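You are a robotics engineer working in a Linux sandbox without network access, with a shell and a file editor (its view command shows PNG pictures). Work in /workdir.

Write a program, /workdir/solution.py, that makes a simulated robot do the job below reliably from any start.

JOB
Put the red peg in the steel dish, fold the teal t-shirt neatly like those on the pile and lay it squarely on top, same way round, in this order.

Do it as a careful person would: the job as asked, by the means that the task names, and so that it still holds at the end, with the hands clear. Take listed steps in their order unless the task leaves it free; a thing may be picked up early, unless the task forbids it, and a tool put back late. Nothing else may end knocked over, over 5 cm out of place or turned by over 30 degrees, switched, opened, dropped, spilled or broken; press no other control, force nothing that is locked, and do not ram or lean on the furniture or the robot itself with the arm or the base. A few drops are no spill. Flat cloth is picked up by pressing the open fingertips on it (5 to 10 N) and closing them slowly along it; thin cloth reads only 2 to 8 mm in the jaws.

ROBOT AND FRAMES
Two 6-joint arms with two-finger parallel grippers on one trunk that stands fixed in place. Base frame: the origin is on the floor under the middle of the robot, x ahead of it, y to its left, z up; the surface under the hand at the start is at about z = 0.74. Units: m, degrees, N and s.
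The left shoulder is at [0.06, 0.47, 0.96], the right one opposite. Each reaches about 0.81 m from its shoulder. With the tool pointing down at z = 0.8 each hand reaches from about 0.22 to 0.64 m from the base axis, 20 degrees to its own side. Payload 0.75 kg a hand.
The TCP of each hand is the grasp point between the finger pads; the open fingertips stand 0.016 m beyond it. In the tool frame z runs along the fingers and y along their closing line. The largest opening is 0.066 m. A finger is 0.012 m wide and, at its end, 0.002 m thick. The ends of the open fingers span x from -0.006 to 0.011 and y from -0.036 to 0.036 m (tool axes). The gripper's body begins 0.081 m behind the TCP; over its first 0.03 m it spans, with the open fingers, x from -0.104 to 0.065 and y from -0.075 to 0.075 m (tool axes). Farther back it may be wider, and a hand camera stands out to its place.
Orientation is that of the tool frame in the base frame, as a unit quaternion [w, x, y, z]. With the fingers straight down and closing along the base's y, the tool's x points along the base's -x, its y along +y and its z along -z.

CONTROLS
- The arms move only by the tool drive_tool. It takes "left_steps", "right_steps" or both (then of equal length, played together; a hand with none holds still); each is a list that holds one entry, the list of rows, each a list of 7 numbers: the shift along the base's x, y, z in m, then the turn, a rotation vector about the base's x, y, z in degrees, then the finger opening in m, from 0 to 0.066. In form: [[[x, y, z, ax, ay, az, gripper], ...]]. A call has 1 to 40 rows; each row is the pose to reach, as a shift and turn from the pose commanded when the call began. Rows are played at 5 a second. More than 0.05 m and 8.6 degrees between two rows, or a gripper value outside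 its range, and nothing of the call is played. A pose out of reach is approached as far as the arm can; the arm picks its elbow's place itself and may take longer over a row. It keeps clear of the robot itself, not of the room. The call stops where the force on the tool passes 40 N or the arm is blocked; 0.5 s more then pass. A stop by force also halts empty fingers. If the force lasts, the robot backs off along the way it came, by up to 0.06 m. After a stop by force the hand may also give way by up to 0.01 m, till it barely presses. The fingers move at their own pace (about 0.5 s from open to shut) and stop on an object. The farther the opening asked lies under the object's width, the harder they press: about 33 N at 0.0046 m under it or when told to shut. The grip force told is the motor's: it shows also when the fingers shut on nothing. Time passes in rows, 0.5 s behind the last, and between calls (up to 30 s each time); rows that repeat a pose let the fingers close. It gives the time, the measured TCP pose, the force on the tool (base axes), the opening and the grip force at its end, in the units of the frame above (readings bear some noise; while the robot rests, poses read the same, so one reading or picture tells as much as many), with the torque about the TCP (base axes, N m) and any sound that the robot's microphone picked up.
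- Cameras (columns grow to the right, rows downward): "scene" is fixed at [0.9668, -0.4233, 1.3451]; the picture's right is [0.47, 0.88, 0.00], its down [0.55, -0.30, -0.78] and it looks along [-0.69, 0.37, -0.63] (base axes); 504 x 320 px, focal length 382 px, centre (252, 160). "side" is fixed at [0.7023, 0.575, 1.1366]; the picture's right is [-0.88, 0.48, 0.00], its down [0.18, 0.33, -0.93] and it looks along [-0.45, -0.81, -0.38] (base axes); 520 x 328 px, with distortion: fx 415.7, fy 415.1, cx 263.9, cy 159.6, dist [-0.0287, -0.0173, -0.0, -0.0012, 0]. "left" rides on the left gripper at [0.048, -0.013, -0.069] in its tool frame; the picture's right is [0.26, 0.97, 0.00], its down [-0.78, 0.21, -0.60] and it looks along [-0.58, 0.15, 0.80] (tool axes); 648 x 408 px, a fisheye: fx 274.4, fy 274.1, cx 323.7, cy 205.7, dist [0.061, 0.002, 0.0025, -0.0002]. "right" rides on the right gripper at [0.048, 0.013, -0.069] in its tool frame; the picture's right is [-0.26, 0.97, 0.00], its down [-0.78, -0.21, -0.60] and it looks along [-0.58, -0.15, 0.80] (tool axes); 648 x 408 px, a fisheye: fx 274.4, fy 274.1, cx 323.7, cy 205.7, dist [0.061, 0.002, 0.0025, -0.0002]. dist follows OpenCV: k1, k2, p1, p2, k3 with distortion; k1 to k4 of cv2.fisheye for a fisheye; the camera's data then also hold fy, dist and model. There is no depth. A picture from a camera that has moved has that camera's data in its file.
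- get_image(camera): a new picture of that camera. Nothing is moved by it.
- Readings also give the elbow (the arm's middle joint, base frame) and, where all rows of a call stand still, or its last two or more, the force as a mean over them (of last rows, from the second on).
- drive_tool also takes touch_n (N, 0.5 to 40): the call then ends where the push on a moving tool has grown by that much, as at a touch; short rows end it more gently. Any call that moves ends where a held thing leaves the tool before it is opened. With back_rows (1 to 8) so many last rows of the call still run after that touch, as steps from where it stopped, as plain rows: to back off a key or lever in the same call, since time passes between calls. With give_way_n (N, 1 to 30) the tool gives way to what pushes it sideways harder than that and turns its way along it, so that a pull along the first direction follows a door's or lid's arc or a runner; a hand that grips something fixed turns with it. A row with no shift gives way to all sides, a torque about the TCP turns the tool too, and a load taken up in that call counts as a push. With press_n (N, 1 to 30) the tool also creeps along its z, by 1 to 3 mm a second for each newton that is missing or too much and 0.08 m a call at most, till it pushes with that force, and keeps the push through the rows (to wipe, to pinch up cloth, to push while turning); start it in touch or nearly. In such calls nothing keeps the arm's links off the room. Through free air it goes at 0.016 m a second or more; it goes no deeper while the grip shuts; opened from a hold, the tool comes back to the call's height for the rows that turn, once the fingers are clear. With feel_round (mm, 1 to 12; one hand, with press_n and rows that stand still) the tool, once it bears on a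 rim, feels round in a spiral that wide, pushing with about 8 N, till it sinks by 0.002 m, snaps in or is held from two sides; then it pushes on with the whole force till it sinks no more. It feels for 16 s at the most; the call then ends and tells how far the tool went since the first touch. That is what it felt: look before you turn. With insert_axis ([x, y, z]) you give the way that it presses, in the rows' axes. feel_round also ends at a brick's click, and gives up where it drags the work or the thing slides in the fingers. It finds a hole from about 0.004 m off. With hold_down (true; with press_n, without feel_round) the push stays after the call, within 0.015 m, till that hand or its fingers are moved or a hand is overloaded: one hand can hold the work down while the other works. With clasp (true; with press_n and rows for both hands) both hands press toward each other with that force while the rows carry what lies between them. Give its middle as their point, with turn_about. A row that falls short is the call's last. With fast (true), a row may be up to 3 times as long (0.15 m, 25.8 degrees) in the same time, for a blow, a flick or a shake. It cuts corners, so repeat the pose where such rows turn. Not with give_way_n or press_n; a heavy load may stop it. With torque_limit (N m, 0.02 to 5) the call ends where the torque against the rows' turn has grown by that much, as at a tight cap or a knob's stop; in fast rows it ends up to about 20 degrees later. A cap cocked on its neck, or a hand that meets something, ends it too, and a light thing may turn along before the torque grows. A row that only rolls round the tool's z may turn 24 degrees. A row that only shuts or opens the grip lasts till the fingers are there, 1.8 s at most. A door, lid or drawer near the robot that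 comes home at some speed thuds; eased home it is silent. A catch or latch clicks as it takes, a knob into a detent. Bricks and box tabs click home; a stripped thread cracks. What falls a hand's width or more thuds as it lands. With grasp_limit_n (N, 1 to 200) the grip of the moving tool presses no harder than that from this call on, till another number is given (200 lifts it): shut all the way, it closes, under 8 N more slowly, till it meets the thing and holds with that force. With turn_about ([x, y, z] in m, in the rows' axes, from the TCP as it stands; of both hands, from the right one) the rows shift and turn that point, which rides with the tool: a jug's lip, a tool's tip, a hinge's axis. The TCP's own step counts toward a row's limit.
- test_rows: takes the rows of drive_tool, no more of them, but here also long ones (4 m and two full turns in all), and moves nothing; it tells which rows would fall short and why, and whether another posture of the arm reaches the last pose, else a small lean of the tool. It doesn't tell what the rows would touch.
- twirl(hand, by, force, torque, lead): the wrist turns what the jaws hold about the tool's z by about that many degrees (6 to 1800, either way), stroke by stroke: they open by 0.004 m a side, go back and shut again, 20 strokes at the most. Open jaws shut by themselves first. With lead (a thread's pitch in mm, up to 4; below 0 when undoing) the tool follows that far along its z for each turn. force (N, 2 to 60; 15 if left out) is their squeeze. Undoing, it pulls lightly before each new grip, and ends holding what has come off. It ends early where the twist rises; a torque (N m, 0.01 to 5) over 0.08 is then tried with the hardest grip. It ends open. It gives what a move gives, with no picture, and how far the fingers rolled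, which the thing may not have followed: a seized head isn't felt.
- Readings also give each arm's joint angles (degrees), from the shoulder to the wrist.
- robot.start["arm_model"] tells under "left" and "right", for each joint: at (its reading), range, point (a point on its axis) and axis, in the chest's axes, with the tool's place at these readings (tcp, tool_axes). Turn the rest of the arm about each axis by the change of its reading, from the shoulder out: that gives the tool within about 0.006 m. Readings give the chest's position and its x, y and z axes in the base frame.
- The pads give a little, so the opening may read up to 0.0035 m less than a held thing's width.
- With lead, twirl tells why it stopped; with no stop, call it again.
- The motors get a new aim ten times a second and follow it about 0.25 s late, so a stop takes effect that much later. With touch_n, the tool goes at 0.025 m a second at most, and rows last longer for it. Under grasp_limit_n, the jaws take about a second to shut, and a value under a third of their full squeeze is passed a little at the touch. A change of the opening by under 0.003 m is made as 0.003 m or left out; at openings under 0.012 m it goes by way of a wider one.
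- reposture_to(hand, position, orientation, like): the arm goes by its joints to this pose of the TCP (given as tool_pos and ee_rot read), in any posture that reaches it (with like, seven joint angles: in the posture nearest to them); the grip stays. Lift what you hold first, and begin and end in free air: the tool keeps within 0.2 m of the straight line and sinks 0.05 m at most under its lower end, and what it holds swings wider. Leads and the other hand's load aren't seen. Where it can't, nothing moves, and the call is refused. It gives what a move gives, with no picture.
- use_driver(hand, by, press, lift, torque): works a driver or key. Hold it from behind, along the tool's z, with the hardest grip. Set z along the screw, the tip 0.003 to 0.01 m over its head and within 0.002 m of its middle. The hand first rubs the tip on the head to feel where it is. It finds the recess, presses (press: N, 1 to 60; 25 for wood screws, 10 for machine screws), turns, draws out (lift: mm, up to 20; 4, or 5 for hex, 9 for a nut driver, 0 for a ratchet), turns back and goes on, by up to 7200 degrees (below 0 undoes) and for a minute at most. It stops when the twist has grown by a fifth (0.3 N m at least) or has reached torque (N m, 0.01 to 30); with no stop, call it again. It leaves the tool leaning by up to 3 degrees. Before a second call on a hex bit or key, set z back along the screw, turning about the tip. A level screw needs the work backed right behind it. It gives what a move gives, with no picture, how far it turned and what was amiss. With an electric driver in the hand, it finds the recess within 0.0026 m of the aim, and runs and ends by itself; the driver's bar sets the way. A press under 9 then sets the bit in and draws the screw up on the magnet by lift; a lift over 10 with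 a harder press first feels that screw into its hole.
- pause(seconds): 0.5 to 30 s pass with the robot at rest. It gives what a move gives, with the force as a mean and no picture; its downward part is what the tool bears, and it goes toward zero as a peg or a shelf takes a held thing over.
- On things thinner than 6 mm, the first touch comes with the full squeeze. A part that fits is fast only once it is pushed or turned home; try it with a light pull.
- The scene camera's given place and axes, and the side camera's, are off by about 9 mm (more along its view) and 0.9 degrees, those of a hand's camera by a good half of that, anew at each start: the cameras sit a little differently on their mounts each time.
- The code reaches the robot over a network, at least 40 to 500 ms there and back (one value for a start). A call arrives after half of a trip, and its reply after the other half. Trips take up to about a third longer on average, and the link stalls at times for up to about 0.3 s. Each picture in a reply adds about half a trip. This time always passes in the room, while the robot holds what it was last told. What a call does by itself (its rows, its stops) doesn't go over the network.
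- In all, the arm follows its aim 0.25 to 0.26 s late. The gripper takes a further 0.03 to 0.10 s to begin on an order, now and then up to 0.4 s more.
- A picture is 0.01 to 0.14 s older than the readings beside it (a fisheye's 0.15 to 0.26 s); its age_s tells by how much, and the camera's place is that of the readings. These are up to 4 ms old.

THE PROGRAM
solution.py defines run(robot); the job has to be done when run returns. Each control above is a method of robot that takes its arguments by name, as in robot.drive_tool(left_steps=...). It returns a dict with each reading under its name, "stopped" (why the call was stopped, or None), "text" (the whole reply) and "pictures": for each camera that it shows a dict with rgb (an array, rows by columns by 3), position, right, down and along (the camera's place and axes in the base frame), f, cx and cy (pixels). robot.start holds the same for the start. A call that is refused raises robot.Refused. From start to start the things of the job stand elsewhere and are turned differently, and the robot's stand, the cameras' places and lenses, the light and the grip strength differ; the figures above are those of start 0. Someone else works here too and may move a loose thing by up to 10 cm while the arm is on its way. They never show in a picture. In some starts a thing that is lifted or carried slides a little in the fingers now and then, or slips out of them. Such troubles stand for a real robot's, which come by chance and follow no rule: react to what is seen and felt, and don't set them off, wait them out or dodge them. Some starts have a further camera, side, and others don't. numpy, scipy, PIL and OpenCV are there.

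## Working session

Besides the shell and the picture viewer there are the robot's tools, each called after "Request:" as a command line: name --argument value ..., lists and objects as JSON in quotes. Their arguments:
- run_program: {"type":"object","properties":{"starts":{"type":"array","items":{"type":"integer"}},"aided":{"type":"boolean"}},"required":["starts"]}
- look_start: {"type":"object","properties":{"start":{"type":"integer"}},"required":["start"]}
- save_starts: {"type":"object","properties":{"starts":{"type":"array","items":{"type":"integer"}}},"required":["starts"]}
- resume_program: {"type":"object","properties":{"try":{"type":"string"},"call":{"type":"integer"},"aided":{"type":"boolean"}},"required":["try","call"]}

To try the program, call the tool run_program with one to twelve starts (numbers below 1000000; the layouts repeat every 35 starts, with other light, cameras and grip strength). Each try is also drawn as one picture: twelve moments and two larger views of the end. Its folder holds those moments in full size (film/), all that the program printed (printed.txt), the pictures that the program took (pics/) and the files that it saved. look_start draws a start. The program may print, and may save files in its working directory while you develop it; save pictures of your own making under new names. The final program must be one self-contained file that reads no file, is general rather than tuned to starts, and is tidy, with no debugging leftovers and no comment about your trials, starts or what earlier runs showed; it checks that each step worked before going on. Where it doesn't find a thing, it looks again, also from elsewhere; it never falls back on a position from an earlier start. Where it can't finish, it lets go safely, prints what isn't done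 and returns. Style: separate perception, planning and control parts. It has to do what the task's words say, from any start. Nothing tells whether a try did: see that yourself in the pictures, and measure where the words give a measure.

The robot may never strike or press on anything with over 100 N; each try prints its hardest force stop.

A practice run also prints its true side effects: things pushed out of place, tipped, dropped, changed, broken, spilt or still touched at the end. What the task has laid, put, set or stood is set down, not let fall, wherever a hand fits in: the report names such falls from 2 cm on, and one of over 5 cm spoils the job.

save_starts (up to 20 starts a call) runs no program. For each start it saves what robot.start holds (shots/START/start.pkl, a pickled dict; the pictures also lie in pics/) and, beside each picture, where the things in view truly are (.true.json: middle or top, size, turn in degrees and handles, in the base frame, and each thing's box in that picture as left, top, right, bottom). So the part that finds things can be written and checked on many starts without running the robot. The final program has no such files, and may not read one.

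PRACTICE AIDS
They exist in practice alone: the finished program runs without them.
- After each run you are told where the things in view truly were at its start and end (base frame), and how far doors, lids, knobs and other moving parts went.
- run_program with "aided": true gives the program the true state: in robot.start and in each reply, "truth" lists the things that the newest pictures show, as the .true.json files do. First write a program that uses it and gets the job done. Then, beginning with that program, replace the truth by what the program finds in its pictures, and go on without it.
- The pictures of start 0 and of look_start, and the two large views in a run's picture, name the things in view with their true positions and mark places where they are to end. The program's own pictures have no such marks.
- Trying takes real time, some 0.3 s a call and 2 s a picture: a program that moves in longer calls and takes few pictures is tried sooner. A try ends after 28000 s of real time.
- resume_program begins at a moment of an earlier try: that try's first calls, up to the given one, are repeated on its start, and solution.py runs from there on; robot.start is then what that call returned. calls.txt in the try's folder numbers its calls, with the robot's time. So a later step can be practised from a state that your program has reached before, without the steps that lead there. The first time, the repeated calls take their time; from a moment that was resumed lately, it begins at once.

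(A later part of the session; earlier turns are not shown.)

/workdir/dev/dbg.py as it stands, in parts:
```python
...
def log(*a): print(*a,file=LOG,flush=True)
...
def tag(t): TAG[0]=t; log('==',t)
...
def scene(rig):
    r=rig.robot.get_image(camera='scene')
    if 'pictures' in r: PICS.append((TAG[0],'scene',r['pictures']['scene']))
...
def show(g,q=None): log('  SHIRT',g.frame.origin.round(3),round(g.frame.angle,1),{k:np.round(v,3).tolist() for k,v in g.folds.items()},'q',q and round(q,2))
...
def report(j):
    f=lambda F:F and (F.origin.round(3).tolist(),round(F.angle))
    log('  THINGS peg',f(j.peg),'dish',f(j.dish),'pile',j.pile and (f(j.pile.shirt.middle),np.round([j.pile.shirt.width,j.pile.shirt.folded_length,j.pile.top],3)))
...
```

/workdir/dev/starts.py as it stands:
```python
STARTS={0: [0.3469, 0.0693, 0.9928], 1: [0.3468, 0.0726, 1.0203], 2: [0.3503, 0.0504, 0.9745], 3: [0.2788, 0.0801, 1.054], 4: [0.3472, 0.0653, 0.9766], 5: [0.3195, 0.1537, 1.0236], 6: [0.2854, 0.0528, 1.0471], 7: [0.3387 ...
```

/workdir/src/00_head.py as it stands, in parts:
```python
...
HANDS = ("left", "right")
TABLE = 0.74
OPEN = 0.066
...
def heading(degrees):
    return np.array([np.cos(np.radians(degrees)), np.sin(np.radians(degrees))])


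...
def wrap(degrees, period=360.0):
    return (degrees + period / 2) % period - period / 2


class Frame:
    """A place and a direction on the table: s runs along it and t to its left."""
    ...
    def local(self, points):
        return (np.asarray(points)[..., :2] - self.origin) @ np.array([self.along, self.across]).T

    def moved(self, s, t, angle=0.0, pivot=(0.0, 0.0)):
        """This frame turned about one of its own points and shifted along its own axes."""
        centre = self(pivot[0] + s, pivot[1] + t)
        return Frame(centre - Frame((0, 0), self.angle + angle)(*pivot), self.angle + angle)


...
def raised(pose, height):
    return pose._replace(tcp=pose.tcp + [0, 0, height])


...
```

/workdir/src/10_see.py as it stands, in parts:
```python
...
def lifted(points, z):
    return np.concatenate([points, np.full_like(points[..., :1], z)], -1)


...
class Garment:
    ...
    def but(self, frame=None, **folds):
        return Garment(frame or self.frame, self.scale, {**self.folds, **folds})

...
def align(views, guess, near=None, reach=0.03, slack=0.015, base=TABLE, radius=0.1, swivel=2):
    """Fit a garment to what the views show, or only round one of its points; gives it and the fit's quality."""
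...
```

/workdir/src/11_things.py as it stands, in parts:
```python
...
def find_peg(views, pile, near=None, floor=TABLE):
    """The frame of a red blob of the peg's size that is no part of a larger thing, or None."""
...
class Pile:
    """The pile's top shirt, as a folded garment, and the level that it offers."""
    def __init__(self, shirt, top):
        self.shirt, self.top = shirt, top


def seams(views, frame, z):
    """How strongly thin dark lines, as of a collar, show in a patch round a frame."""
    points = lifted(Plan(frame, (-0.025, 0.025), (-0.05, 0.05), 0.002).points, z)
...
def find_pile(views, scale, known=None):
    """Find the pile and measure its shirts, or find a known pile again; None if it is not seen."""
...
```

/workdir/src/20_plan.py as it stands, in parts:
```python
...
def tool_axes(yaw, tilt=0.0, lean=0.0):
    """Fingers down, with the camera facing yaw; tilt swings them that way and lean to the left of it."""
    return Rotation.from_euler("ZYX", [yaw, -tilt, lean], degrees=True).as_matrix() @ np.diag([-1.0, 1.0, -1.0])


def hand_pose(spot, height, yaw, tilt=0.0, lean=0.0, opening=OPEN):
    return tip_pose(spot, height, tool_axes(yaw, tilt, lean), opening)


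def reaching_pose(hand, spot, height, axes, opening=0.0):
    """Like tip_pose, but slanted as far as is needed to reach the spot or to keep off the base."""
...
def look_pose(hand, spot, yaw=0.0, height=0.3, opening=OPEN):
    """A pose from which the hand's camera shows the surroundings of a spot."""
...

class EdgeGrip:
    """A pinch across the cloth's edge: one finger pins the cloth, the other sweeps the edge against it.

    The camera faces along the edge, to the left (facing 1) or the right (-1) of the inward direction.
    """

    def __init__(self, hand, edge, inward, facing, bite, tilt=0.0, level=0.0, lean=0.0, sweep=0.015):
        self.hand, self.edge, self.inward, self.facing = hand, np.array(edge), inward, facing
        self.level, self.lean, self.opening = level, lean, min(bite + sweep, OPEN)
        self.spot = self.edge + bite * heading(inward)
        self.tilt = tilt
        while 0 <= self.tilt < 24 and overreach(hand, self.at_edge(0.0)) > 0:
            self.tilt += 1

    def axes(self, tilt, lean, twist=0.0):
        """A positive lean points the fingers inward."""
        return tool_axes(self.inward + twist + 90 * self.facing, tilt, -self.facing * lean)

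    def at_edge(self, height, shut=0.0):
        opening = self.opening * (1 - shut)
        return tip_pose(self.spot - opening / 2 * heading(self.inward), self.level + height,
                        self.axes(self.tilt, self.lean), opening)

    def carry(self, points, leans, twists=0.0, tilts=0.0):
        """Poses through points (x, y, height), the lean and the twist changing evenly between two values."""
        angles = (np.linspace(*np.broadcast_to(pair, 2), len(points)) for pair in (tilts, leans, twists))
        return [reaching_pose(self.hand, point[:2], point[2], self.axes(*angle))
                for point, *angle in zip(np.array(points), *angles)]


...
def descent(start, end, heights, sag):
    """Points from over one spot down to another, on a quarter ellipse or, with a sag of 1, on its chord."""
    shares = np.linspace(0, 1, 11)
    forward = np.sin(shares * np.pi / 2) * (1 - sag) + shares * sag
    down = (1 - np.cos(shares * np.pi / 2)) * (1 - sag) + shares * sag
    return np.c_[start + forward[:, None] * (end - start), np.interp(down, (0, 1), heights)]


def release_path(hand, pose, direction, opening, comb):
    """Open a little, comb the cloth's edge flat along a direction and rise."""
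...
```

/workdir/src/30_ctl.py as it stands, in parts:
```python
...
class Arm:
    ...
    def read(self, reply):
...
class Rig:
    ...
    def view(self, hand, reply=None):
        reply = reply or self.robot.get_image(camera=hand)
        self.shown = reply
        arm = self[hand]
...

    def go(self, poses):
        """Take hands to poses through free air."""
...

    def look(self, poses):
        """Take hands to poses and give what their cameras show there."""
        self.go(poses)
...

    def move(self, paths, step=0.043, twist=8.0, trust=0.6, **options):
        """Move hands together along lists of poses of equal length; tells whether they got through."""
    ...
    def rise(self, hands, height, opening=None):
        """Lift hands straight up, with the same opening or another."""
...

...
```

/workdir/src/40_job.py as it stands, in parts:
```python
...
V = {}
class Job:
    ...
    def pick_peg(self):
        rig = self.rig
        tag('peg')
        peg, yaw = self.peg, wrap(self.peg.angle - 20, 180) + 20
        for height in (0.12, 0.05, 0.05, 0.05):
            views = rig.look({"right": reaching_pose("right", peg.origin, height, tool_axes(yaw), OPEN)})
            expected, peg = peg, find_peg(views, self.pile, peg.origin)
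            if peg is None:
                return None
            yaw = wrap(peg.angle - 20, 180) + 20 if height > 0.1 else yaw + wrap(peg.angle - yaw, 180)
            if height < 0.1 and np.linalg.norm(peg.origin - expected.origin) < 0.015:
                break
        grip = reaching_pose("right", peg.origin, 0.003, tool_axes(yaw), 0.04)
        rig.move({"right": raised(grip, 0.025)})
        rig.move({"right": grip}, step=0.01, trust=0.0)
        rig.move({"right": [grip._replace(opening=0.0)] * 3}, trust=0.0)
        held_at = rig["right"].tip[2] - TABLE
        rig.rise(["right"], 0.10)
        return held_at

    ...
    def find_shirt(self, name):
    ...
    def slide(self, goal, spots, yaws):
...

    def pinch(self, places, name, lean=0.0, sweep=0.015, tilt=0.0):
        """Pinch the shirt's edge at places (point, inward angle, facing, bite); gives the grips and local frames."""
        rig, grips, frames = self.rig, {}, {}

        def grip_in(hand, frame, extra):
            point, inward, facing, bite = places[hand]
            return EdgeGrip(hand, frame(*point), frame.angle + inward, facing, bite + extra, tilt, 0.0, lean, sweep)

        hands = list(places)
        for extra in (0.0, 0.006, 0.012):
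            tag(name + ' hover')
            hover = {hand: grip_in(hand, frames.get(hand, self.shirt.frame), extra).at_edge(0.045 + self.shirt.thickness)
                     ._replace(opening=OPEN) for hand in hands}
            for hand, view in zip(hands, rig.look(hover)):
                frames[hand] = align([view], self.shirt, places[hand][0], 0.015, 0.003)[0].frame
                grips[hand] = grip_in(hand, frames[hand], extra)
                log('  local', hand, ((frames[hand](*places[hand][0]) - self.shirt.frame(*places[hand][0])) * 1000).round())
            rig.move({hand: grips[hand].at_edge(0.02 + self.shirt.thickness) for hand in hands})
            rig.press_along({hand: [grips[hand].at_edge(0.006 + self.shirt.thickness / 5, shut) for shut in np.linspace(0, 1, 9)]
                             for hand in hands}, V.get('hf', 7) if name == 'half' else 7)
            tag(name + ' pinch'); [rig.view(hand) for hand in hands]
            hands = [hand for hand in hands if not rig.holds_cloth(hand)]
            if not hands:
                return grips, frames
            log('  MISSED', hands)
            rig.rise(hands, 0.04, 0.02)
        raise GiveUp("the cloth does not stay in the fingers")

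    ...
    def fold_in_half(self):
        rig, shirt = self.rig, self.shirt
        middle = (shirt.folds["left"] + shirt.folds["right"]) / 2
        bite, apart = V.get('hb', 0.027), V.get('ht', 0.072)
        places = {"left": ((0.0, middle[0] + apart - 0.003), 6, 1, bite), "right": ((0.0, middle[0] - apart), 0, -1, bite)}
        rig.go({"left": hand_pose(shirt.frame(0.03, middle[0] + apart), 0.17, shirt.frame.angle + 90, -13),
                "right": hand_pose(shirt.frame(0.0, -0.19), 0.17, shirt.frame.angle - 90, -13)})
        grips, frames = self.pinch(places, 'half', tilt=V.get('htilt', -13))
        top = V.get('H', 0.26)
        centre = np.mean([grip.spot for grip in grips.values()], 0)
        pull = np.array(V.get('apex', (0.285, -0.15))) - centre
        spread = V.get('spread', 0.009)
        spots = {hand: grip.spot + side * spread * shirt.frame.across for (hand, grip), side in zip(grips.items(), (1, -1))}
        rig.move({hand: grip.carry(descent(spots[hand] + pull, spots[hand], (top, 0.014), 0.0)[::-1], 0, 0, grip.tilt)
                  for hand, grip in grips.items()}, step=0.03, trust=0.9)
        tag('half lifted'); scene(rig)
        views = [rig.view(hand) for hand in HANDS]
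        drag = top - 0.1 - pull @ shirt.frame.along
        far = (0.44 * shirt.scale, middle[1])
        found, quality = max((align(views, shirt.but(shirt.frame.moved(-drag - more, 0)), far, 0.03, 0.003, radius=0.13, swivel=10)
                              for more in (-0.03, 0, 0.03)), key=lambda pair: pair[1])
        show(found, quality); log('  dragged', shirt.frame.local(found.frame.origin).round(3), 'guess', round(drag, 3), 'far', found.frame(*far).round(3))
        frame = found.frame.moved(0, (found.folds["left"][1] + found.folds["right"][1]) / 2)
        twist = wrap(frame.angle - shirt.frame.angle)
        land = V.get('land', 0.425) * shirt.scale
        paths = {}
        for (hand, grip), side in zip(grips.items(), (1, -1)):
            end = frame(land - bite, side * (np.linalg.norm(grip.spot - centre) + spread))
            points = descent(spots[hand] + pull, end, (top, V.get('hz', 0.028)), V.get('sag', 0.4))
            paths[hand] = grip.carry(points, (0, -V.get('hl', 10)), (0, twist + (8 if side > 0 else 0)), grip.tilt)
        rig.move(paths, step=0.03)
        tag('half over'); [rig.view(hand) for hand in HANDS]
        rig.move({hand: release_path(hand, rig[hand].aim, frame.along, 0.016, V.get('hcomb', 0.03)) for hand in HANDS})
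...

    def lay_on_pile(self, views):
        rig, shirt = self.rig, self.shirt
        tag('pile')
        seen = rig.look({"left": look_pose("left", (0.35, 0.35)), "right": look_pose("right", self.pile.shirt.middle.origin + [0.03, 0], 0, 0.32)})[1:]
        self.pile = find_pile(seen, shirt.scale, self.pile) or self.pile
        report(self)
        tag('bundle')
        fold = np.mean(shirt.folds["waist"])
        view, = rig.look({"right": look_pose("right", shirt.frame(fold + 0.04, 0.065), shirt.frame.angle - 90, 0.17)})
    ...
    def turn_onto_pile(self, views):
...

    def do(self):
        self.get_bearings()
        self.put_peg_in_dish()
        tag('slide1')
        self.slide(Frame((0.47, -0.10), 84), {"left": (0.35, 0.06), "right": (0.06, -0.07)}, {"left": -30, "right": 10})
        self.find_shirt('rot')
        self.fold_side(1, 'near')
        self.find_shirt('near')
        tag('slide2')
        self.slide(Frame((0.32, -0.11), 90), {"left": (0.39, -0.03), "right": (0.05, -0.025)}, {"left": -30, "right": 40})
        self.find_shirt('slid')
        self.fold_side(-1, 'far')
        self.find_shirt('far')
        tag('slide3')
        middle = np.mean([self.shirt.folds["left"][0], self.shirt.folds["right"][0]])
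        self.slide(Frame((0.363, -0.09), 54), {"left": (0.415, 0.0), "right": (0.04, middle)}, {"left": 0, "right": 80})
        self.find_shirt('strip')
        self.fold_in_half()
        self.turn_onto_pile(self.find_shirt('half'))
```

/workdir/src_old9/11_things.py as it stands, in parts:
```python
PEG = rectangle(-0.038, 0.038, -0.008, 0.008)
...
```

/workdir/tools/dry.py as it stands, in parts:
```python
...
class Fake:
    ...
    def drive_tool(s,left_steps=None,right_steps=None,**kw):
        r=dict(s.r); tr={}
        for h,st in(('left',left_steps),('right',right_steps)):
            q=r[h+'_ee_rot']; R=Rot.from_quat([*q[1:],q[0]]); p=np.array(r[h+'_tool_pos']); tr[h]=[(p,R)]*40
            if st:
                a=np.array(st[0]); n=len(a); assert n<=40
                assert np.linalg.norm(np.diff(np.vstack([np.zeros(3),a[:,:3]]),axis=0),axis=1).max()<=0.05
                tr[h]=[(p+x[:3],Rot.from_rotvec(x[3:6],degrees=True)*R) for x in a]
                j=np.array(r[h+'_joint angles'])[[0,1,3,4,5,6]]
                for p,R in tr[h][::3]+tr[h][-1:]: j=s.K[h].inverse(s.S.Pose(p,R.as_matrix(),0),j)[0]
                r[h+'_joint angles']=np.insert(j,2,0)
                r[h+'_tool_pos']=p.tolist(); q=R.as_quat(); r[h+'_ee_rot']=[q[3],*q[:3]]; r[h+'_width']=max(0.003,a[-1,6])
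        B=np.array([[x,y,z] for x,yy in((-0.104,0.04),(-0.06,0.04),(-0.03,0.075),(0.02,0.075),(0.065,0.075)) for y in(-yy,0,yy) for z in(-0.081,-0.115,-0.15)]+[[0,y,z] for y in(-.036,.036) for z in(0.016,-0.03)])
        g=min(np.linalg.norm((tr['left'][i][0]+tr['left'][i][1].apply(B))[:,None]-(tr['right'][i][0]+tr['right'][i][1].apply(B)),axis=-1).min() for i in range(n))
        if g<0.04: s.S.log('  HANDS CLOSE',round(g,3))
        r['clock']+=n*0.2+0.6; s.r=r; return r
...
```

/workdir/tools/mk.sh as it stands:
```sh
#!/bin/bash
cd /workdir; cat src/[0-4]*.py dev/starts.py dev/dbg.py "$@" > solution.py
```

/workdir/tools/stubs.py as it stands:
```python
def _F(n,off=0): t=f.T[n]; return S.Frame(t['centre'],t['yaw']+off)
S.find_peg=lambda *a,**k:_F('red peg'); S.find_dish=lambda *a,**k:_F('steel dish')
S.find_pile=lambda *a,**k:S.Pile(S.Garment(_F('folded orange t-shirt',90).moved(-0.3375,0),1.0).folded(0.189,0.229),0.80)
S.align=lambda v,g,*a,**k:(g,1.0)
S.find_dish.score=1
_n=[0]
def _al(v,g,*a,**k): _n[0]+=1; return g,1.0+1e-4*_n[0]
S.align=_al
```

View /workdir/viz/m1.png

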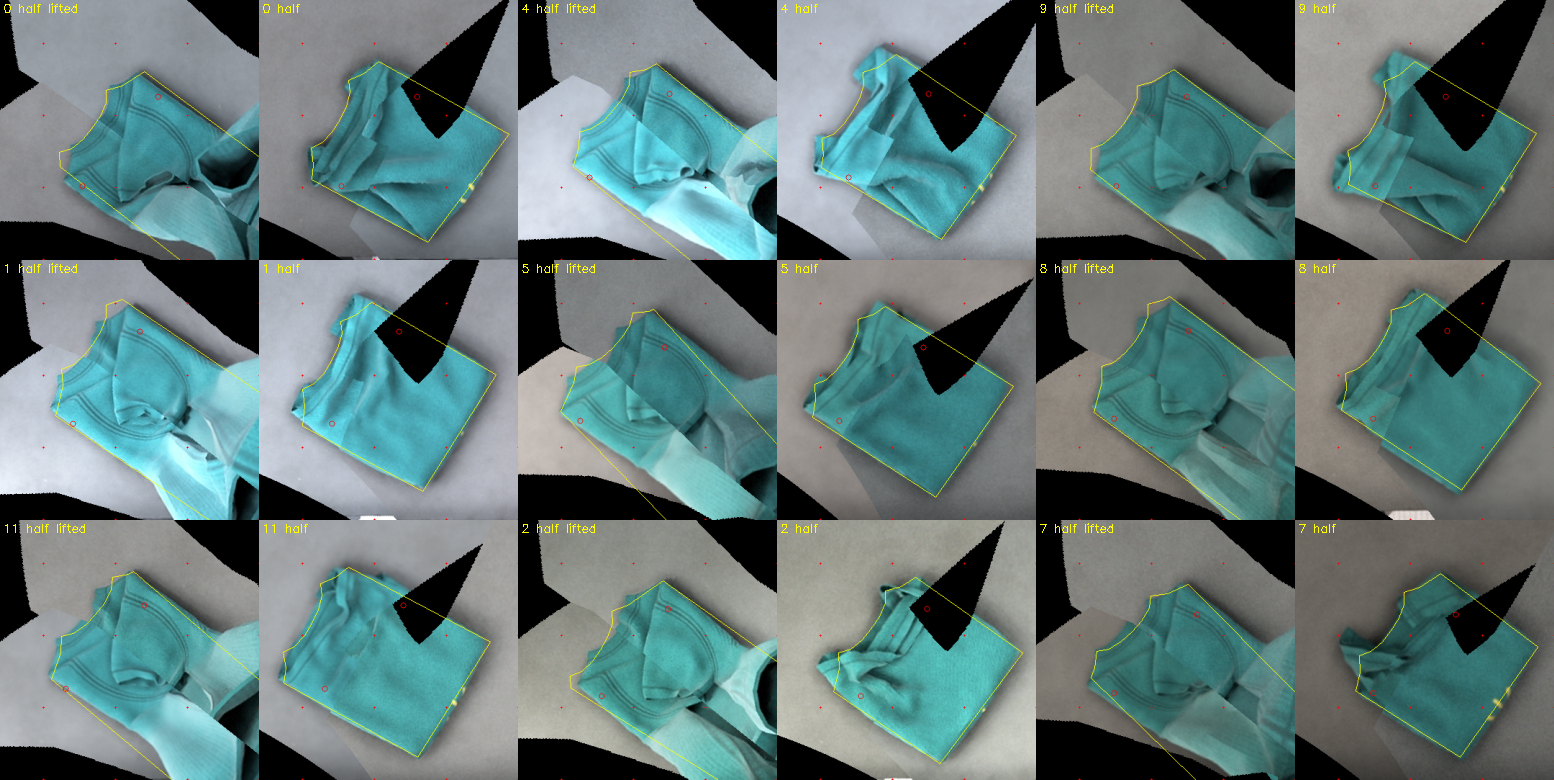

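```bash
cd /workdir; cp -r src src_old18; python3 - <<'E'
p='src/40_job.py'; s=open(p).read()
a=s.index('    def lay_on_pile(self, views):'); b=s.index('    def do(self):')
new='''    # ---- The pile ----

    def look_at_pile(self, name):
        tag(name)
        seen = self.rig.look({"right": look_pose("right", self.pile.shirt.middle.origin + [0.03, 0], 0, 0.32)})
        found = find_pile(seen, self.shirt.scale, self.pile)
        log('  pile found', bool(found))
        self.pile = found or self.pile
        report(self)

    def push_pile(self, hand, goal, tilts):
        rig = self.rig
        approach, path = push_path(self.pile, goal, tilts)
        rig.go({hand: raised(approach, 0.11)})
        rig.move({hand: raised(approach, 0.025)}, step=0.03)
        rig.move({hand: approach}, step=0.012, trust=0.3)
        rig.view(hand)
        for first in range(0, len(path), 5):
            rig.move({hand: path[first:first + 5]}, trust=0.3)
        rig.view(hand); scene(rig)
        back = path[-1]._replace(tcp=path[-1].tcp + approach.tcp - path[0].tcp)
        rig.move({hand: [back, raised(back, 0.12)]}, step=0.03)
        self.pile = self.pile.at(goal)

    def turn_bundle(self):
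        tag('slide4')
        middle = self.shirt.frame.local(self.shirt.middle.origin)
        arm = 0.092 * heading(-38)
        self.slide(Frame(V.get('bc', (0.32, 0.10)), 150).moved(*-middle), {"left": middle + arm, "right": middle - arm}, {"left": -71, "right": -71})

    def lay_on_pile(self):
        rig = self.rig
        tag('bundle')
        views = rig.look({"left": look_pose("left", self.shirt.middle.origin + [0.02, 0.05], -60, 0.25),
                          "right": look_pose("right", self.pile.shirt.middle.origin + [0.03, -0.03], 60, 0.3)})
        self.shirt, quality = align(views[:1], self.shirt, slack=0.006)
        show(self.shirt, quality)
        shirt, bite, apart = self.shirt, V.get('pb', 0.04), V.get('pt', 0.062)
        middle = np.interp(np.mean(shirt.folds["waist"]) + 0.05, (0, shirt.length), (shirt.folds["left"] + shirt.folds["right"]) / 2)
        edge = lambda t: (np.interp(t, (-0.1, 0.1), shirt.folds["waist"]), t)
        places = {"left": (edge(middle - apart), 0, 1, bite), "right": (edge(middle + apart), 0, -1, bite)}
        tilts = {"left": V.get('tl', 30), "right": V.get('tr', 15)}
        rig.go({hand: hand_pose(shirt.frame(*places[hand][0]), 0.17, shirt.frame.angle + 90 * places[hand][2], tilts[hand]) for hand in HANDS})
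        grips, frames = self.pinch(places, 'bundle', sweep=0.02, tilts=tilts)
        goal, level, length = self.pile.shirt.middle, self.pile.top - TABLE + 0.005, shirt.folded_length - bite
        twist, high, hang = wrap(goal.angle + 180 - shirt.frame.angle), level + length + 0.02, V.get('hang', -20)
        centre, spread = np.mean([grip.spot for grip in grips.values()], 0), V.get('ps', 0.004)
        half = np.linalg.norm(grips["left"].spot - centre) + spread

        def carry(points, leans, twists):
            turned = [heading(shirt.frame.angle + angle - 90) for angle in np.linspace(*np.broadcast_to(twists, 2), len(points))]
            return {hand: grip.carry(points + side * half * lifted(np.array(turned), 0), leans, twists, grip.tilt)
                    for (hand, grip), side in zip(grips.items(), (1, -1))}

        apex = centre + V.get('fwd', 0.05) * shirt.frame.along
        rig.move(carry(descent(apex, centre, (high, 0.015), 0.7)[::-1], (0, hang / 2), 0), step=0.03, trust=0.9)
        tag('hanging'); scene(rig); [rig.view(hand) for hand in HANDS]
        end = goal(bite - shirt.folded_length / 2 - V.get('px', -0.003), 0)
        start = end + (length + V.get('drag', 0.0)) * goal.along
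        rig.move(carry(lifted(np.linspace(apex, start, 9), high), (hang / 2, hang), (0, twist)), step=0.03)
        scene(rig); [rig.view(hand) for hand in HANDS]
        paths = carry(descent(start, end, (level + length - V.get('dip', 0.0), level + V.get('pz', 0.024)), V.get('psag', 0.3)), (hang, V.get('pl1', 0)), twist)
        rig.move({hand: path[:6] for hand, path in paths.items()}, step=0.02)
        tag('laying'); scene(rig); [rig.view(hand) for hand in HANDS]
        rig.move({hand: path[6:] for hand, path in paths.items()}, step=0.02)
        tag('laid'); scene(rig); [rig.view(hand) for hand in HANDS]
        rig.move({hand: release_path(hand, rig[hand].aim, -goal.along, V.get('pg', 0.024), V.get('pcomb', 0.02)) for hand in HANDS})
        tag('on pile')
        rig.look({"left": look_pose("left", goal.origin + [0.0, 0.2], -90, 0.22), "right": look_pose("right", goal.origin + [0.01, 0], 0, 0.32)})

    def move_to_pile(self):
        rig = self.rig
        self.turn_bundle()
        rig.go({"left": look_pose("left", self.shirt.middle.origin + [0.02, 0.12], -60, 0.25)})
        self.look_at_pile('pile')
        home = self.pile.shirt.middle
        self.push_pile("right", Frame(V.get('pc', (0.33, -0.14)), home.angle), (V.get('t1', 25),) * 2)
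        self.look_at_pile('pile near')
        self.lay_on_pile()
        tag('return')
        near = self.pile.shirt.middle
        rig.go({"right": look_pose("right", near.origin + [0.03, -0.1], 0, 0.3)})
        self.push_pile("left", Frame(near.origin + (home.origin - near.origin) * (-0.205 - near.origin[1]) / (home.origin[1] - near.origin[1]), near.angle), (38, 38))
        rig.go({"left": look_pose("left", (0.35, 0.3))})
        self.push_pile("right", home, (27, 36))
        tag('end')
        rig.look({"right": look_pose("right", home.origin + [0.0, 0.03], 90, 0.3)})
        rig.look({"right": look_pose("right", home.origin + [0.01, 0], 0, 0.32)})
        rig.look({"right": hand_pose(home.origin + [0.03, 0.2], 0.12, 90, -15)}); scene(rig)

'''
s=s[:a]+new+s[b:]
s=s.replace("self.turn_onto_pile(self.find_shirt('half'))","self.find_shirt('half')\n        self.move_to_pile()")
s=s.replace("lean=0.0, sweep=0.015, tilt=0.0):","lean=0.0, sweep=0.015, tilts={}):").replace("bite + extra, tilt, 0.0","bite + extra, tilts.get(hand, 0.0), 0.0")
s=s.replace("tilt=V.get('htilt', -13))","tilts=dict.fromkeys(HANDS, -13))")
s=s.replace("pull = np.array(V.get('apex', (0.285, -0.15))) - centre","pull = -V.get('pull', 0.1) * shirt.frame.along")
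s=s.replace("radius=0.13, swivel=10)","radius=0.11, swivel=V.get('sw', 2))")
s=s.replace("V.get('hb', 0.027)","V.get('hb', 0.023)").replace("V.get('land', 0.425)","V.get('land', 0.405)")
s=s.replace("""        rig.move({"right": grip}, step=0.01, trust=0.0)""","""        rig.move({"right": grip}, step=0.01, trust=0.0)""")
s=s.replace("""            if peg is None:
                return None
""","""            if peg is None:
                rig.rise(["right"], 0.1)
                peg = find_peg(rig.look({"right": look_pose("right", expected.origin, -40, 0.2)}) + rig.look({"right": look_pose("right", expected.origin, 60, 0.2)}), self.pile, expected.origin)
                log('  PEG AGAIN', peg and peg.origin)
                yaw = wrap(peg.angle - 20, 180) + 20
                rig.go({"right": reaching_pose("right", peg.origin, 0.12, tool_axes(yaw), OPEN)})
                continue
""")
open(p,'w').write(s)
p='src/11_things.py'; s=open(p).read()
s=s.replace('''        self.shirt, self.top = shirt, top
''','''        self.shirt, self.top = shirt, top

    def at(self, middle):
        return Pile(self.shirt.but(middle.moved(*-self.shirt.frame.local(self.shirt.middle.origin))), self.top)
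''')
open(p,'w').write(s)
p='src/20_plan.py'; s=open(p).read()
s=s.replace('''class EdgeGrip:''','''def push_path(pile, goal, tilts):
    """Where the open fingers come down beside a pile, and their path that takes it sideways to a goal."""
    start = pile.shirt.middle
    side = np.sign(start.local(goal.origin)[1])
    contact = -side * (pile.shirt.width / 2 + 0.010)
    shares = np.linspace(0, 1, 2 + int(np.linalg.norm(goal.origin - start.origin) / 0.016))
    frames = [start.moved(*start.local(goal.origin) * share, wrap(goal.angle - start.angle) * share) for share in shares]
    path = [hand_pose(frame(0, contact), 0.005, frame.angle + 90 * side, tilt)
            for frame, tilt in zip(frames, np.linspace(*tilts, len(frames)))]
    return path[0]._replace(tcp=path[0].tcp - 0.013 * side * np.r_[start.across, 0]), path


class EdgeGrip:''')
open(p,'w').write(s)
E
cat > dev/var.py <<'E'
VAR={0:dict(),1:dict(psag=0.0),2:dict(psag=0.6),3:dict(drag=0.015,dip=0.01),
4:dict(pb=0.032),5:dict(pb=0.048,hb=0.02),6:dict(hang=-30,pl1=-10,hb=0.02),7:dict(hang=-10,hb=0.026),
8:dict(pt=0.068,hb=0.026),9:dict(ps=0.008,hb=0.02),10:dict(t1=30,land=0.395),11:dict(tl=22,t1=30,land=0.395)}
E
cat >> tools/stubs.py <<'E'
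_fp=S.find_pile
S.find_pile=lambda v,s,known=None:known or _fp()
E
tools/mk.sh dev/var.py; python3 tools/dry.py 0,1,3,5,6,7,11; sed -n '/^== slide4/,$p' /tmp/log.txt | cut -c1-120 | head -120
```

```text
start 0 clock 250
   == slide4 4   HANDS CLOSE 0.013
   == bundle 1   HANDS CLOSE 0.015
   == bundle hover 5   HANDS CLOSE 0.017
   == bundle pinch 1   HANDS CLOSE 0.017
   == hanging 2   HANDS CLOSE 0.012
   == laying 1   HANDS CLOSE 0.016
   == laid 1   HANDS CLOSE 0.017
   == on pile 1   HANDS CLOSE 0.008
start 1 clock 246
   == slide4 4   HANDS CLOSE 0.013
   == bundle 1   HANDS CLOSE 0.015
   == bundle hover 5   HANDS CLOSE 0.017
   == bundle pinch 1   HANDS CLOSE 0.017
   == hanging 2   HANDS CLOSE 0.011
   == laying 1   HANDS CLOSE 0.017
   == laid 1   HANDS CLOSE 0.02
   == on pile 1   HANDS CLOSE 0.008
start 3 clock 249
   == slide4 4   HANDS CLOSE 0.013
   == bundle 1   HANDS CLOSE 0.015
   == bundle hover 5   HANDS CLOSE 0.017
   == bundle pinch 1   HANDS CLOSE 0.017
   == hanging 2   HANDS CLOSE 0.012
   == laying 1   HANDS CLOSE 0.016
   == laid 1   HANDS CLOSE 0.018
   == on pile 1   HANDS CLOSE 0.008
start 5 clock 246
   == slide4 4   HANDS CLOSE 0.013
   == bundle 1   HANDS CLOSE 0.015
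   == bundle hover 5   HANDS CLOSE 0.017
   == bundle pinch 1   HANDS CLOSE 0.017
   == hanging 2   HANDS CLOSE 0.012
   == laying 1   HANDS CLOSE 0.017
   == laid 1   HANDS CLOSE 0.02
   == on pile 1   HANDS CLOSE 0.009
start 6 clock 248
   == slide4 4   HANDS CLOSE 0.013
   == bundle 1   HANDS CLOSE 0.015
   == bundle hover 5   HANDS CLOSE 0.017
   == bundle pinch 1   HANDS CLOSE 0.015
   == hanging 2   HANDS CLOSE 0.013
   == laying 1   HANDS CLOSE 0.014
   == laid 1   HANDS CLOSE 0.012
   == on pile 1   HANDS CLOSE 0.005
start 7 clock 248
   == slide4 4   HANDS CLOSE 0.013
   == bundle 1   HANDS CLOSE 0.015
   == bundle hover 5   HANDS CLOSE 0.017
   == bundle pinch 1   HANDS CLOSE 0.02
   == hanging 2   HANDS CLOSE 0.015
   == laying 1   HANDS CLOSE 0.018
   == laid 1   HANDS CLOSE 0.02
   == on pile 1   HANDS CLOSE 0.008
start 11 clock 249
   == slide4 4   HANDS CLOSE 0.013
   == bundle 1   HANDS CLOSE 0.007
   == bundle hover 5   HANDS CLOSE 0.008
   == bundle pinch 1   HANDS CLOSE 0.002
   == hanging 2   HANDS CLOSE 0.012
   == laying 1   HANDS CLOSE 0.012
   == laid 1   HANDS CLOSE 0.014
   == on pile 1   HANDS CLOSE 0.011
== slide4
  HANDS CLOSE 0.012
t=145.6 left tip [ 0.478 -0.029  0.865] err [-0.  0. 10.] dR [-0. -0. -0.] F [-0.7 -0.7 -0.2] w 0.003
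t=145.6 right tip [ 0.301 -0.079  0.852] err [ 0. -0. -1.] dR [ 0.  0. -0.] F [ 1.  -0.6 -0.2] w 0.003
  HANDS CLOSE 0.012
t=146.8 left tip [ 0.478 -0.029  0.771] err [-0.  0.  4.] dR [-0. -0. -0.] F [-0.7 -0.7 -0.2] w 0.003
t=146.8 right tip [ 0.301 -0.079  0.764] err [ 0. -0. -0.] dR [ 0.  0. -0.] F [ 1.  -0.6 -0.2] w 0.003
  HANDS CLOSE 0.013
t=147.8 left tip [ 0.478 -0.029  0.756] err [-0.  0.  2.] dR [-0. -0. -0.] F [-0.7 -0.7 -0.2] w 0.003
t=147.8 right tip [ 0.301 -0.079  0.752] err [ 0. -0. -0.] dR [ 0.  0. -0.] F [ 1.  -0.6 -0.2] w 0.003
  HANDS CLOSE 0.013
t=153.6 left tip [0.278 0.193 0.739] err [ -0.   0. -13.] dR [-0. -0. -0.] F [-0.7 -0.7 -0.2] w 0.003
t=153.6 right tip [0.351 0.008 0.758] err [ 0. -0.  5.] dR [-0. -0.  0.] F [ 1.  -0.6 -0.2] w 0.003
t=154.6 left tip [0.278 0.193 0.82 ] err [-0.  0.  8.] dR [-0. -0. -0.] F [-0.7 -0.7 -0.2] w 0.003
t=154.6 right tip [0.35  0.007 0.833] err [-1. -1. 20.] dR [-0. -0.  0.] F [ 1.  -0.6 -0.2] w 0.003
t=158.0 left tip [0.334 0.231 0.992] err [-0.  0.  1.] dR [-0.  0. -0.] F [-0.7 -0.7 -0.2] w 0.066
== pile
t=161.4 right tip [ 0.358 -0.411  1.052] err [-0. -0. -9.] dR [ 0. -0. -0.] F [ 1.  -0.6 -0.2] w 0.066
  pile found True
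  THINGS peg ([0.444, -0.211], -60) dish ([0.56, -0.35], -90) pile (([0.344, -0.411], 3), array([0.189, 0.229, 0.8  ]))
t=165.2 right tip [ 0.35  -0.528  0.853] err [-0. -0. -4.] dR [-0.  0. -0.] F [ 1.  -0.6 -0.2] w 0.066
t=166.4 right tip [ 0.35  -0.528  0.771] err [-0. -0. -2.] dR [-0.  0. -0.] F [ 1.  -0.6 -0.2] w 0.066
t=167.6 right tip [ 0.35  -0.528  0.747] err [-0. -0. -1.] dR [-0.  0. -0.] F [ 1.  -0.6 -0.2] w 0.066
t=169.2 right tip [ 0.346 -0.452  0.747] err [-0. -0. -1.] dR [-0.  0. -0.] F [ 1.  -0.6 -0.2] w 0.066
t=170.8 right tip [ 0.342 -0.372  0.747] err [-0. -0. -0.] dR [-0.  0. -0.] F [ 1.  -0.6 -0.2] w 0.066
t=172.4 right tip [ 0.338 -0.292  0.748] err [-0. -0.  1.] dR [-0.  0. -0.] F [ 1.  -0.6 -0.2] w 0.066
t=173.6 right tip [ 0.335 -0.244  0.749] err [-0. -0.  1.] dR [-0.  0. -0.] F [ 1.  -0.6 -0.2] w 0.066
t=175.2 right tip [ 0.336 -0.257  0.868] err [-0. -0.  1.] dR [-0.  0. -0.] F [ 1.  -0.6 -0.2] w 0.066
== pile near
t=179.0 right tip [ 0.344 -0.14   1.065] err [-0. -0.  4.] dR [0. 0. 0.] F [ 1.  -0.6 -0.2] w 0.066
  pile found True
  THINGS peg ([0.444, -0.211], -60) dish ([0.56, -0.35], -90) pile (([0.33, -0.14], 3), array([0.189, 0.229, 0.8  ]))
== bundle
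t=181.6 left tip [0.334 0.161 0.993] err [-0.  0.  3.] dR [-0.  0. -0.] F [-0.7 -0.7 -0.2] w 0.066
t=181.6 right tip [ 0.352 -0.183  1.041] err [-0. -0.  1.] dR [0. 0. 0.] F [ 1.  -0.6 -0.2] w 0.066
  SHIRT [ 0.61  -0.067] 150.0 {'left': [0.092, 0.092], 'right': [-0.092, -0.092], 'waist': [0.217, 0.217]} q 1.0
  HANDS CLOSE 0.007
t=184.6 left tip [0.453 0.095 0.919] err [-0.  0.  7.] dR [-0. -0. -0.] F [-0.7 -0.7 -0.2] w 0.066
t=184.6 right tip [ 0.391 -0.012  0.919] err [-0. -0.  8.] dR [-0. -0.  0.] F [ 1.  -0.6 -0.2] w 0.066
== bundle hover
  HANDS CLOSE 0.007
t=186.4 left tip [0.444 0.1   0.817] err [-0.  0.  2.] dR [-0. -0. -0.] F [-0.7 -0.7 -0.2] w 0.066
t=186.4 right tip [ 0.382 -0.007  0.817] err [-0. -0.  3.] dR [-0. -0.  0.] F [ 1.  -0.6 -0.2] w 0.066
  local left [0. 0.]
  local right [0. 0.]
  HANDS CLOSE 0.008
t=187.2 left tip [0.444 0.1   0.791] err [-0.  0.  1.] dR [-0. -0. -0.] F [-0.7 -0.7 -0.2] w 0.06
t=187.2 right tip [ 0.382 -0.007  0.79 ] err [-0. -0.  1.] dR [-0. -0.  0.] F [ 1.  -0.6 -0.2] w 0.06
  HANDS CLOSE 0.008
t=188.0 left tip [0.444 0.1   0.766] err [-0.  0.  0.] dR [-0. -0. -0.] F [-0.7 -0.7 -0.2] w 0.06
t=188.0 right tip [ 0.382 -0.007  0.765] err [-0. -0.  0.] dR [-0. -0.  0.] F [ 1.  -0.6 -0.2] w 0.06
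  HANDS CLOSE 0.008
t=189.0 left tip [0.444 0.1   0.754] err [-0.  0.  0.] dR [-0. -0. -0.] F [-0.7 -0.7 -0.2] w 0.06
t=189.0 right tip [ 0.382 -0.007  0.753] err [-0. -0.  0.] dR [-0. -0.  0.] F [ 1.  -0.6 -0.2] w 0.06
  HANDS CLOSE 0.008
t=192.2 left tip [0.412 0.128 0.751] err [-0.  0. -2.] dR [-0. -0. -0.] F [-0.7 -0.7 -0.2] w 0.003
t=192.2 right tip [ 0.346 -0.003  0.752] err [-0. -0. -1.] dR [-0. -0.  0.] F [ 1.  -0.6 -0.2] w 0.003
== bundle pinch
  HANDS CLOSE 0.002
t=195.6 left tip [0.38  0.149 1.034] err [ 3.  6. 12.] dR [-0. -0. -0.] F [-0.7 -0.7 -0.2] w 0.003
t=195.6 right tip [0.308 0.025 1.041] err [-3. -5. 19.] dR [0. 0. 0.] F [ 1.  -0.6 -0.2] w 0.003
== hanging
  HANDS CLOSE 0.005
t=199.6 left tip [ 0.447 -0.067  1.035] err [ 0.  1. 13.] dR [-0. -0.  0.] F [-0.7 -0.7 -0.2] w 0.003
t=199.6 right tip [ 0.454 -0.2    1.019] err [-0. -0. -2.] dR [-0. -0.  0.] F [ 1.  -0.6 -0.2] w 0.003
  HANDS CLOSE 0.012
t=202.4 left tip [ 0.321 -0.074  0.943] err [0. 0. 2.] dR [-0.  0.  0.] F [-0.7 -0.7 -0.2] w 0.003
t=202.4 right tip [ 0.328 -0.206  0.935] err [-0. -0. -5.] dR [-0. -0. -0.] F [ 1.  -0.6 -0.2] w 0.003
== laying
  HANDS CLOSE 0.012
t=205.0 left tip [ 0.252 -0.078  0.83 ] err [ 0.  0. -1.] dR [-0.  0. -0.] F [-0.7 -0.7 -0.2] w 0.003
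t=205.0 right tip [ 0.259 -0.21   0.827] err [-0. -0. -4.] dR [-0. -0. -0.] F [ 1.  -0.6 -0.2] w 0.003
== laid
  HANDS CLOSE 0.014
t=207.2 left tip [ 0.232 -0.079  0.89 ] err [ 0.  0. -1.] dR [-0.  0.  0.] F [-0.7 -0.7 -0.2] w 0.024
t=207.2 right tip [ 0.239 -0.211  0.888] err [-0. -0. -2.] dR [-0. -0. -0.] F [ 1.  -0.6 -0.2] w 0.024
== on pile
  HANDS CLOSE 0.011
t=210.6 left tip [0.33  0.071 0.956] err [ 0.  0. -5.] dR [-0. -0. -0.] F [-0.7 -0.7 -0.2] w 0.066
t=210.6 right tip [ 0.324 -0.14   1.064] err [-0. -0.  3.] dR [0. 0. 0.] F [ 1.  -0.6 -0.2] w 0.066
== return
t=212.4 right tip [ 0.345 -0.24   1.04 ] err [-0. -0. -1.] dR [ 0. -0.  0.] F [ 1.  -0.6 -0.2] w 0.066
t=214.6 left tip [ 0.324 -0.023  0.859] err [0. 0. 1.] dR [ 0.  0. -0.] F [-0.7 -0.7 -0.2] w 0.066
t=215.8 left tip [ 0.324 -0.023  0.774] err [0. 0. 1.] dR [ 0.  0. -0.] F [-0.7 -0.7 -0.2] w 0.066
t=217.0 left tip [ 0.324 -0.023  0.748] err [0. 0. 0.] dR [ 0.  0. -0.] F [-0.7 -0.7 -0.2] w 0.066
t=218.6 left tip [ 0.327 -0.088  0.752] err [0. 0. 4.] dR [ 0.  0. -0.] F [-0.7 -0.7 -0.2] w 0.066
t=219.4 left tip [ 0.328 -0.101  0.751] err [0. 0. 3.] dR [ 0.  0. -0.] F [-0.7 -0.7 -0.2] w 0.066
t=221.0 left tip [ 0.327 -0.088  0.87 ] err [0. 0. 2.] dR [ 0.  0. -0.] F [-0.7 -0.7 -0.2] w 0.066
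t=224.8 left tip [0.335 0.3   1.028] err [  0.   0. -13.] dR [0. 0. 0.] F [-0.7 -0.7 -0.2] w 0.066
t=228.2 right tip [ 0.327 -0.088  0.861] err [-0. -0.  4.] dR [-0. -0. -0.] F [ 1.  -0.6 -0.2] w 0.066
t=229.4 right tip [ 0.327 -0.088  0.774] err [-0. -0.  1.] dR [-0. -0. -0.] F [ 1.  -0.6 -0.2] w 0.066
t=230.6 right tip [ 0.327 -0.088  0.748] err [-0. -0.  1.] dR [-0. -0. -0.] F [ 1.  -0.6 -0.2] w 0.066
t=232.2 right tip [ 0.331 -0.164  0.745] err [-0. -0. -2.] dR [-0. -0. -0.] F [ 1.  -0.6 -0.2] w 0.066
t=233.8 right tip [ 0.335 -0.243  0.744] err [-0. -0. -4.] dR [-0.  0. -0.] F [ 1.  -0.6 -0.2] w 0.066
t=235.2 right tip [ 0.339 -0.307  0.744] err [-0. -0. -4.] dR [ 0. -0. -0.] F [ 1.  -0.6 -0.2] w 0.066
t=236.8 right tip [ 0.338 -0.294  0.866] err [-0. -0. -2.] dR [-0. -0. -0.] F [ 1.  -0.6 -0.2] w 0.066
== end
t=242.6 right tip [ 0.344 -0.396  1.039] err [-0. -0. -2.] dR [ 0.  0. -0.] F [ 1.  -0.6 -0.2] w 0.066
t=246.0 right tip [ 0.338 -0.411  1.06 ] err [-0. -0. -1.] dR [-0. -0. -0.] F [ 1.  -0.6 -0.2] w 0.066
t=249.4 right tip [ 0.374 -0.211  0.865] err [-0. -0.  4.] dR [ 0. -0. -0.] F [ 1.  -0.6 -0.2] w 0.066
```

```bash
cd /workdir; python3 - <<'E'
p='tools/dry.py'; s=open(p).read()
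s=s.replace("((-0.104,0.04),(-0.06,0.04),(-0.03,0.075),(0.02,0.075),(0.065,0.075)) for y in(-yy,0,yy) for z in(-0.081,-0.115,-0.15)","((-0.104,0.04),(-0.07,0.04),(-0.03,0.075),(0,0.075),(0.035,0.075),(0.065,0.035)) for y in(-yy,-yy/2,0,yy/2,yy) for z in(-0.081,-0.105,-0.13,-0.15)")
s=s.replace("if g<0.04","if g<0.035")
open(p,'w').write(s)
p='src/40_job.py'; s=open(p).read()
s=s.replace('''arm = 0.092 * heading(-38)''','''arm = 0.097 * heading(-40)''').replace('''{"left": -71, "right": -71})''','''{"left": 5, "right": -73})''')
s=s.replace('''places = {"left": (edge(middle - apart), 0, 1, bite)''','''places = {"left": (edge(middle - apart), 0, -1, bite)''').replace("V.get('tl', 30)","-V.get('tl', 28)")
s=s.replace('''rig.look({"left": look_pose("left", goal.origin + [0.0, 0.2], -90, 0.22), "right": look_pose("right", goal.origin + [0.01, 0], 0, 0.32)})''','''rig.go({"left": look_pose("left", goal.origin + [0.03, 0.3], 30, 0.2)})
        rig.look({"left": look_pose("left", goal.origin + [0.03, 0.25], -90, 0.22), "right": look_pose("right", goal.origin + [0.01, 0], 0, 0.32)})''')
open(p,'w').write(s)
E
tools/mk.sh dev/var.py; python3 tools/dry.py 0,6,8,11
```

```text
start 0 clock 257
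   == slide4 4   HANDS CLOSE 0.024
   == hanging 2   HANDS CLOSE 0.033
start 6 clock 256
   == slide4 4   HANDS CLOSE 0.024
   == hanging 2   HANDS CLOSE 0.023
   == hanging 8   ROLL left [ 0.349 -0.062  0.977] [ 65.  30.  70. -16.  47. 172.]
   == laying 4   ROLL left [ 0.288 -0.065  0.923] [ 70.  29.  81. -13.  39. 175.]
   == laying 1   HANDS CLOSE 0.032
start 8 clock 256
   == slide4 4   HANDS CLOSE 0.024
start 11 clock 257
   == slide4 4   HANDS CLOSE 0.024
   == bundle 1   HANDS CLOSE 0.026
   == bundle hover 5   HANDS CLOSE 0.026
   == hanging 2   HANDS CLOSE 0.025
   == laying 1   HANDS CLOSE 0.029
   == laid 1   HANDS CLOSE 0.033
```

```bash
cd /workdir && ls && cat dev/var.py && wc -l src/*.py && cat tools/mk.sh
```

```text
dev
pics
queue
runs
shots
solution.py
src
src_old11
src_old13
src_old14
src_old18
src_old9
start0
tools
viz
VAR={0:dict(),1:dict(psag=0.0),2:dict(psag=0.6),3:dict(drag=0.015,dip=0.01),
4:dict(pb=0.032),5:dict(pb=0.048,hb=0.02),6:dict(hang=-30,pl1=-10,hb=0.02),7:dict(hang=-10,hb=0.026),
8:dict(pt=0.068,hb=0.026),9:dict(ps=0.008,hb=0.02),10:dict(t1=30,land=0.395),11:dict(tl=22,t1=30,land=0.395)}
  165 src/00_head.py
  350 src/10_see.py
   99 src/11_things.py
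  172 src/20_plan.py
  150 src/30_ctl.py
  294 src/40_job.py
 1230 total
#!/bin/bash
cd /workdir; cat src/[0-4]*.py dev/starts.py dev/dbg.py "$@" > solution.py
```

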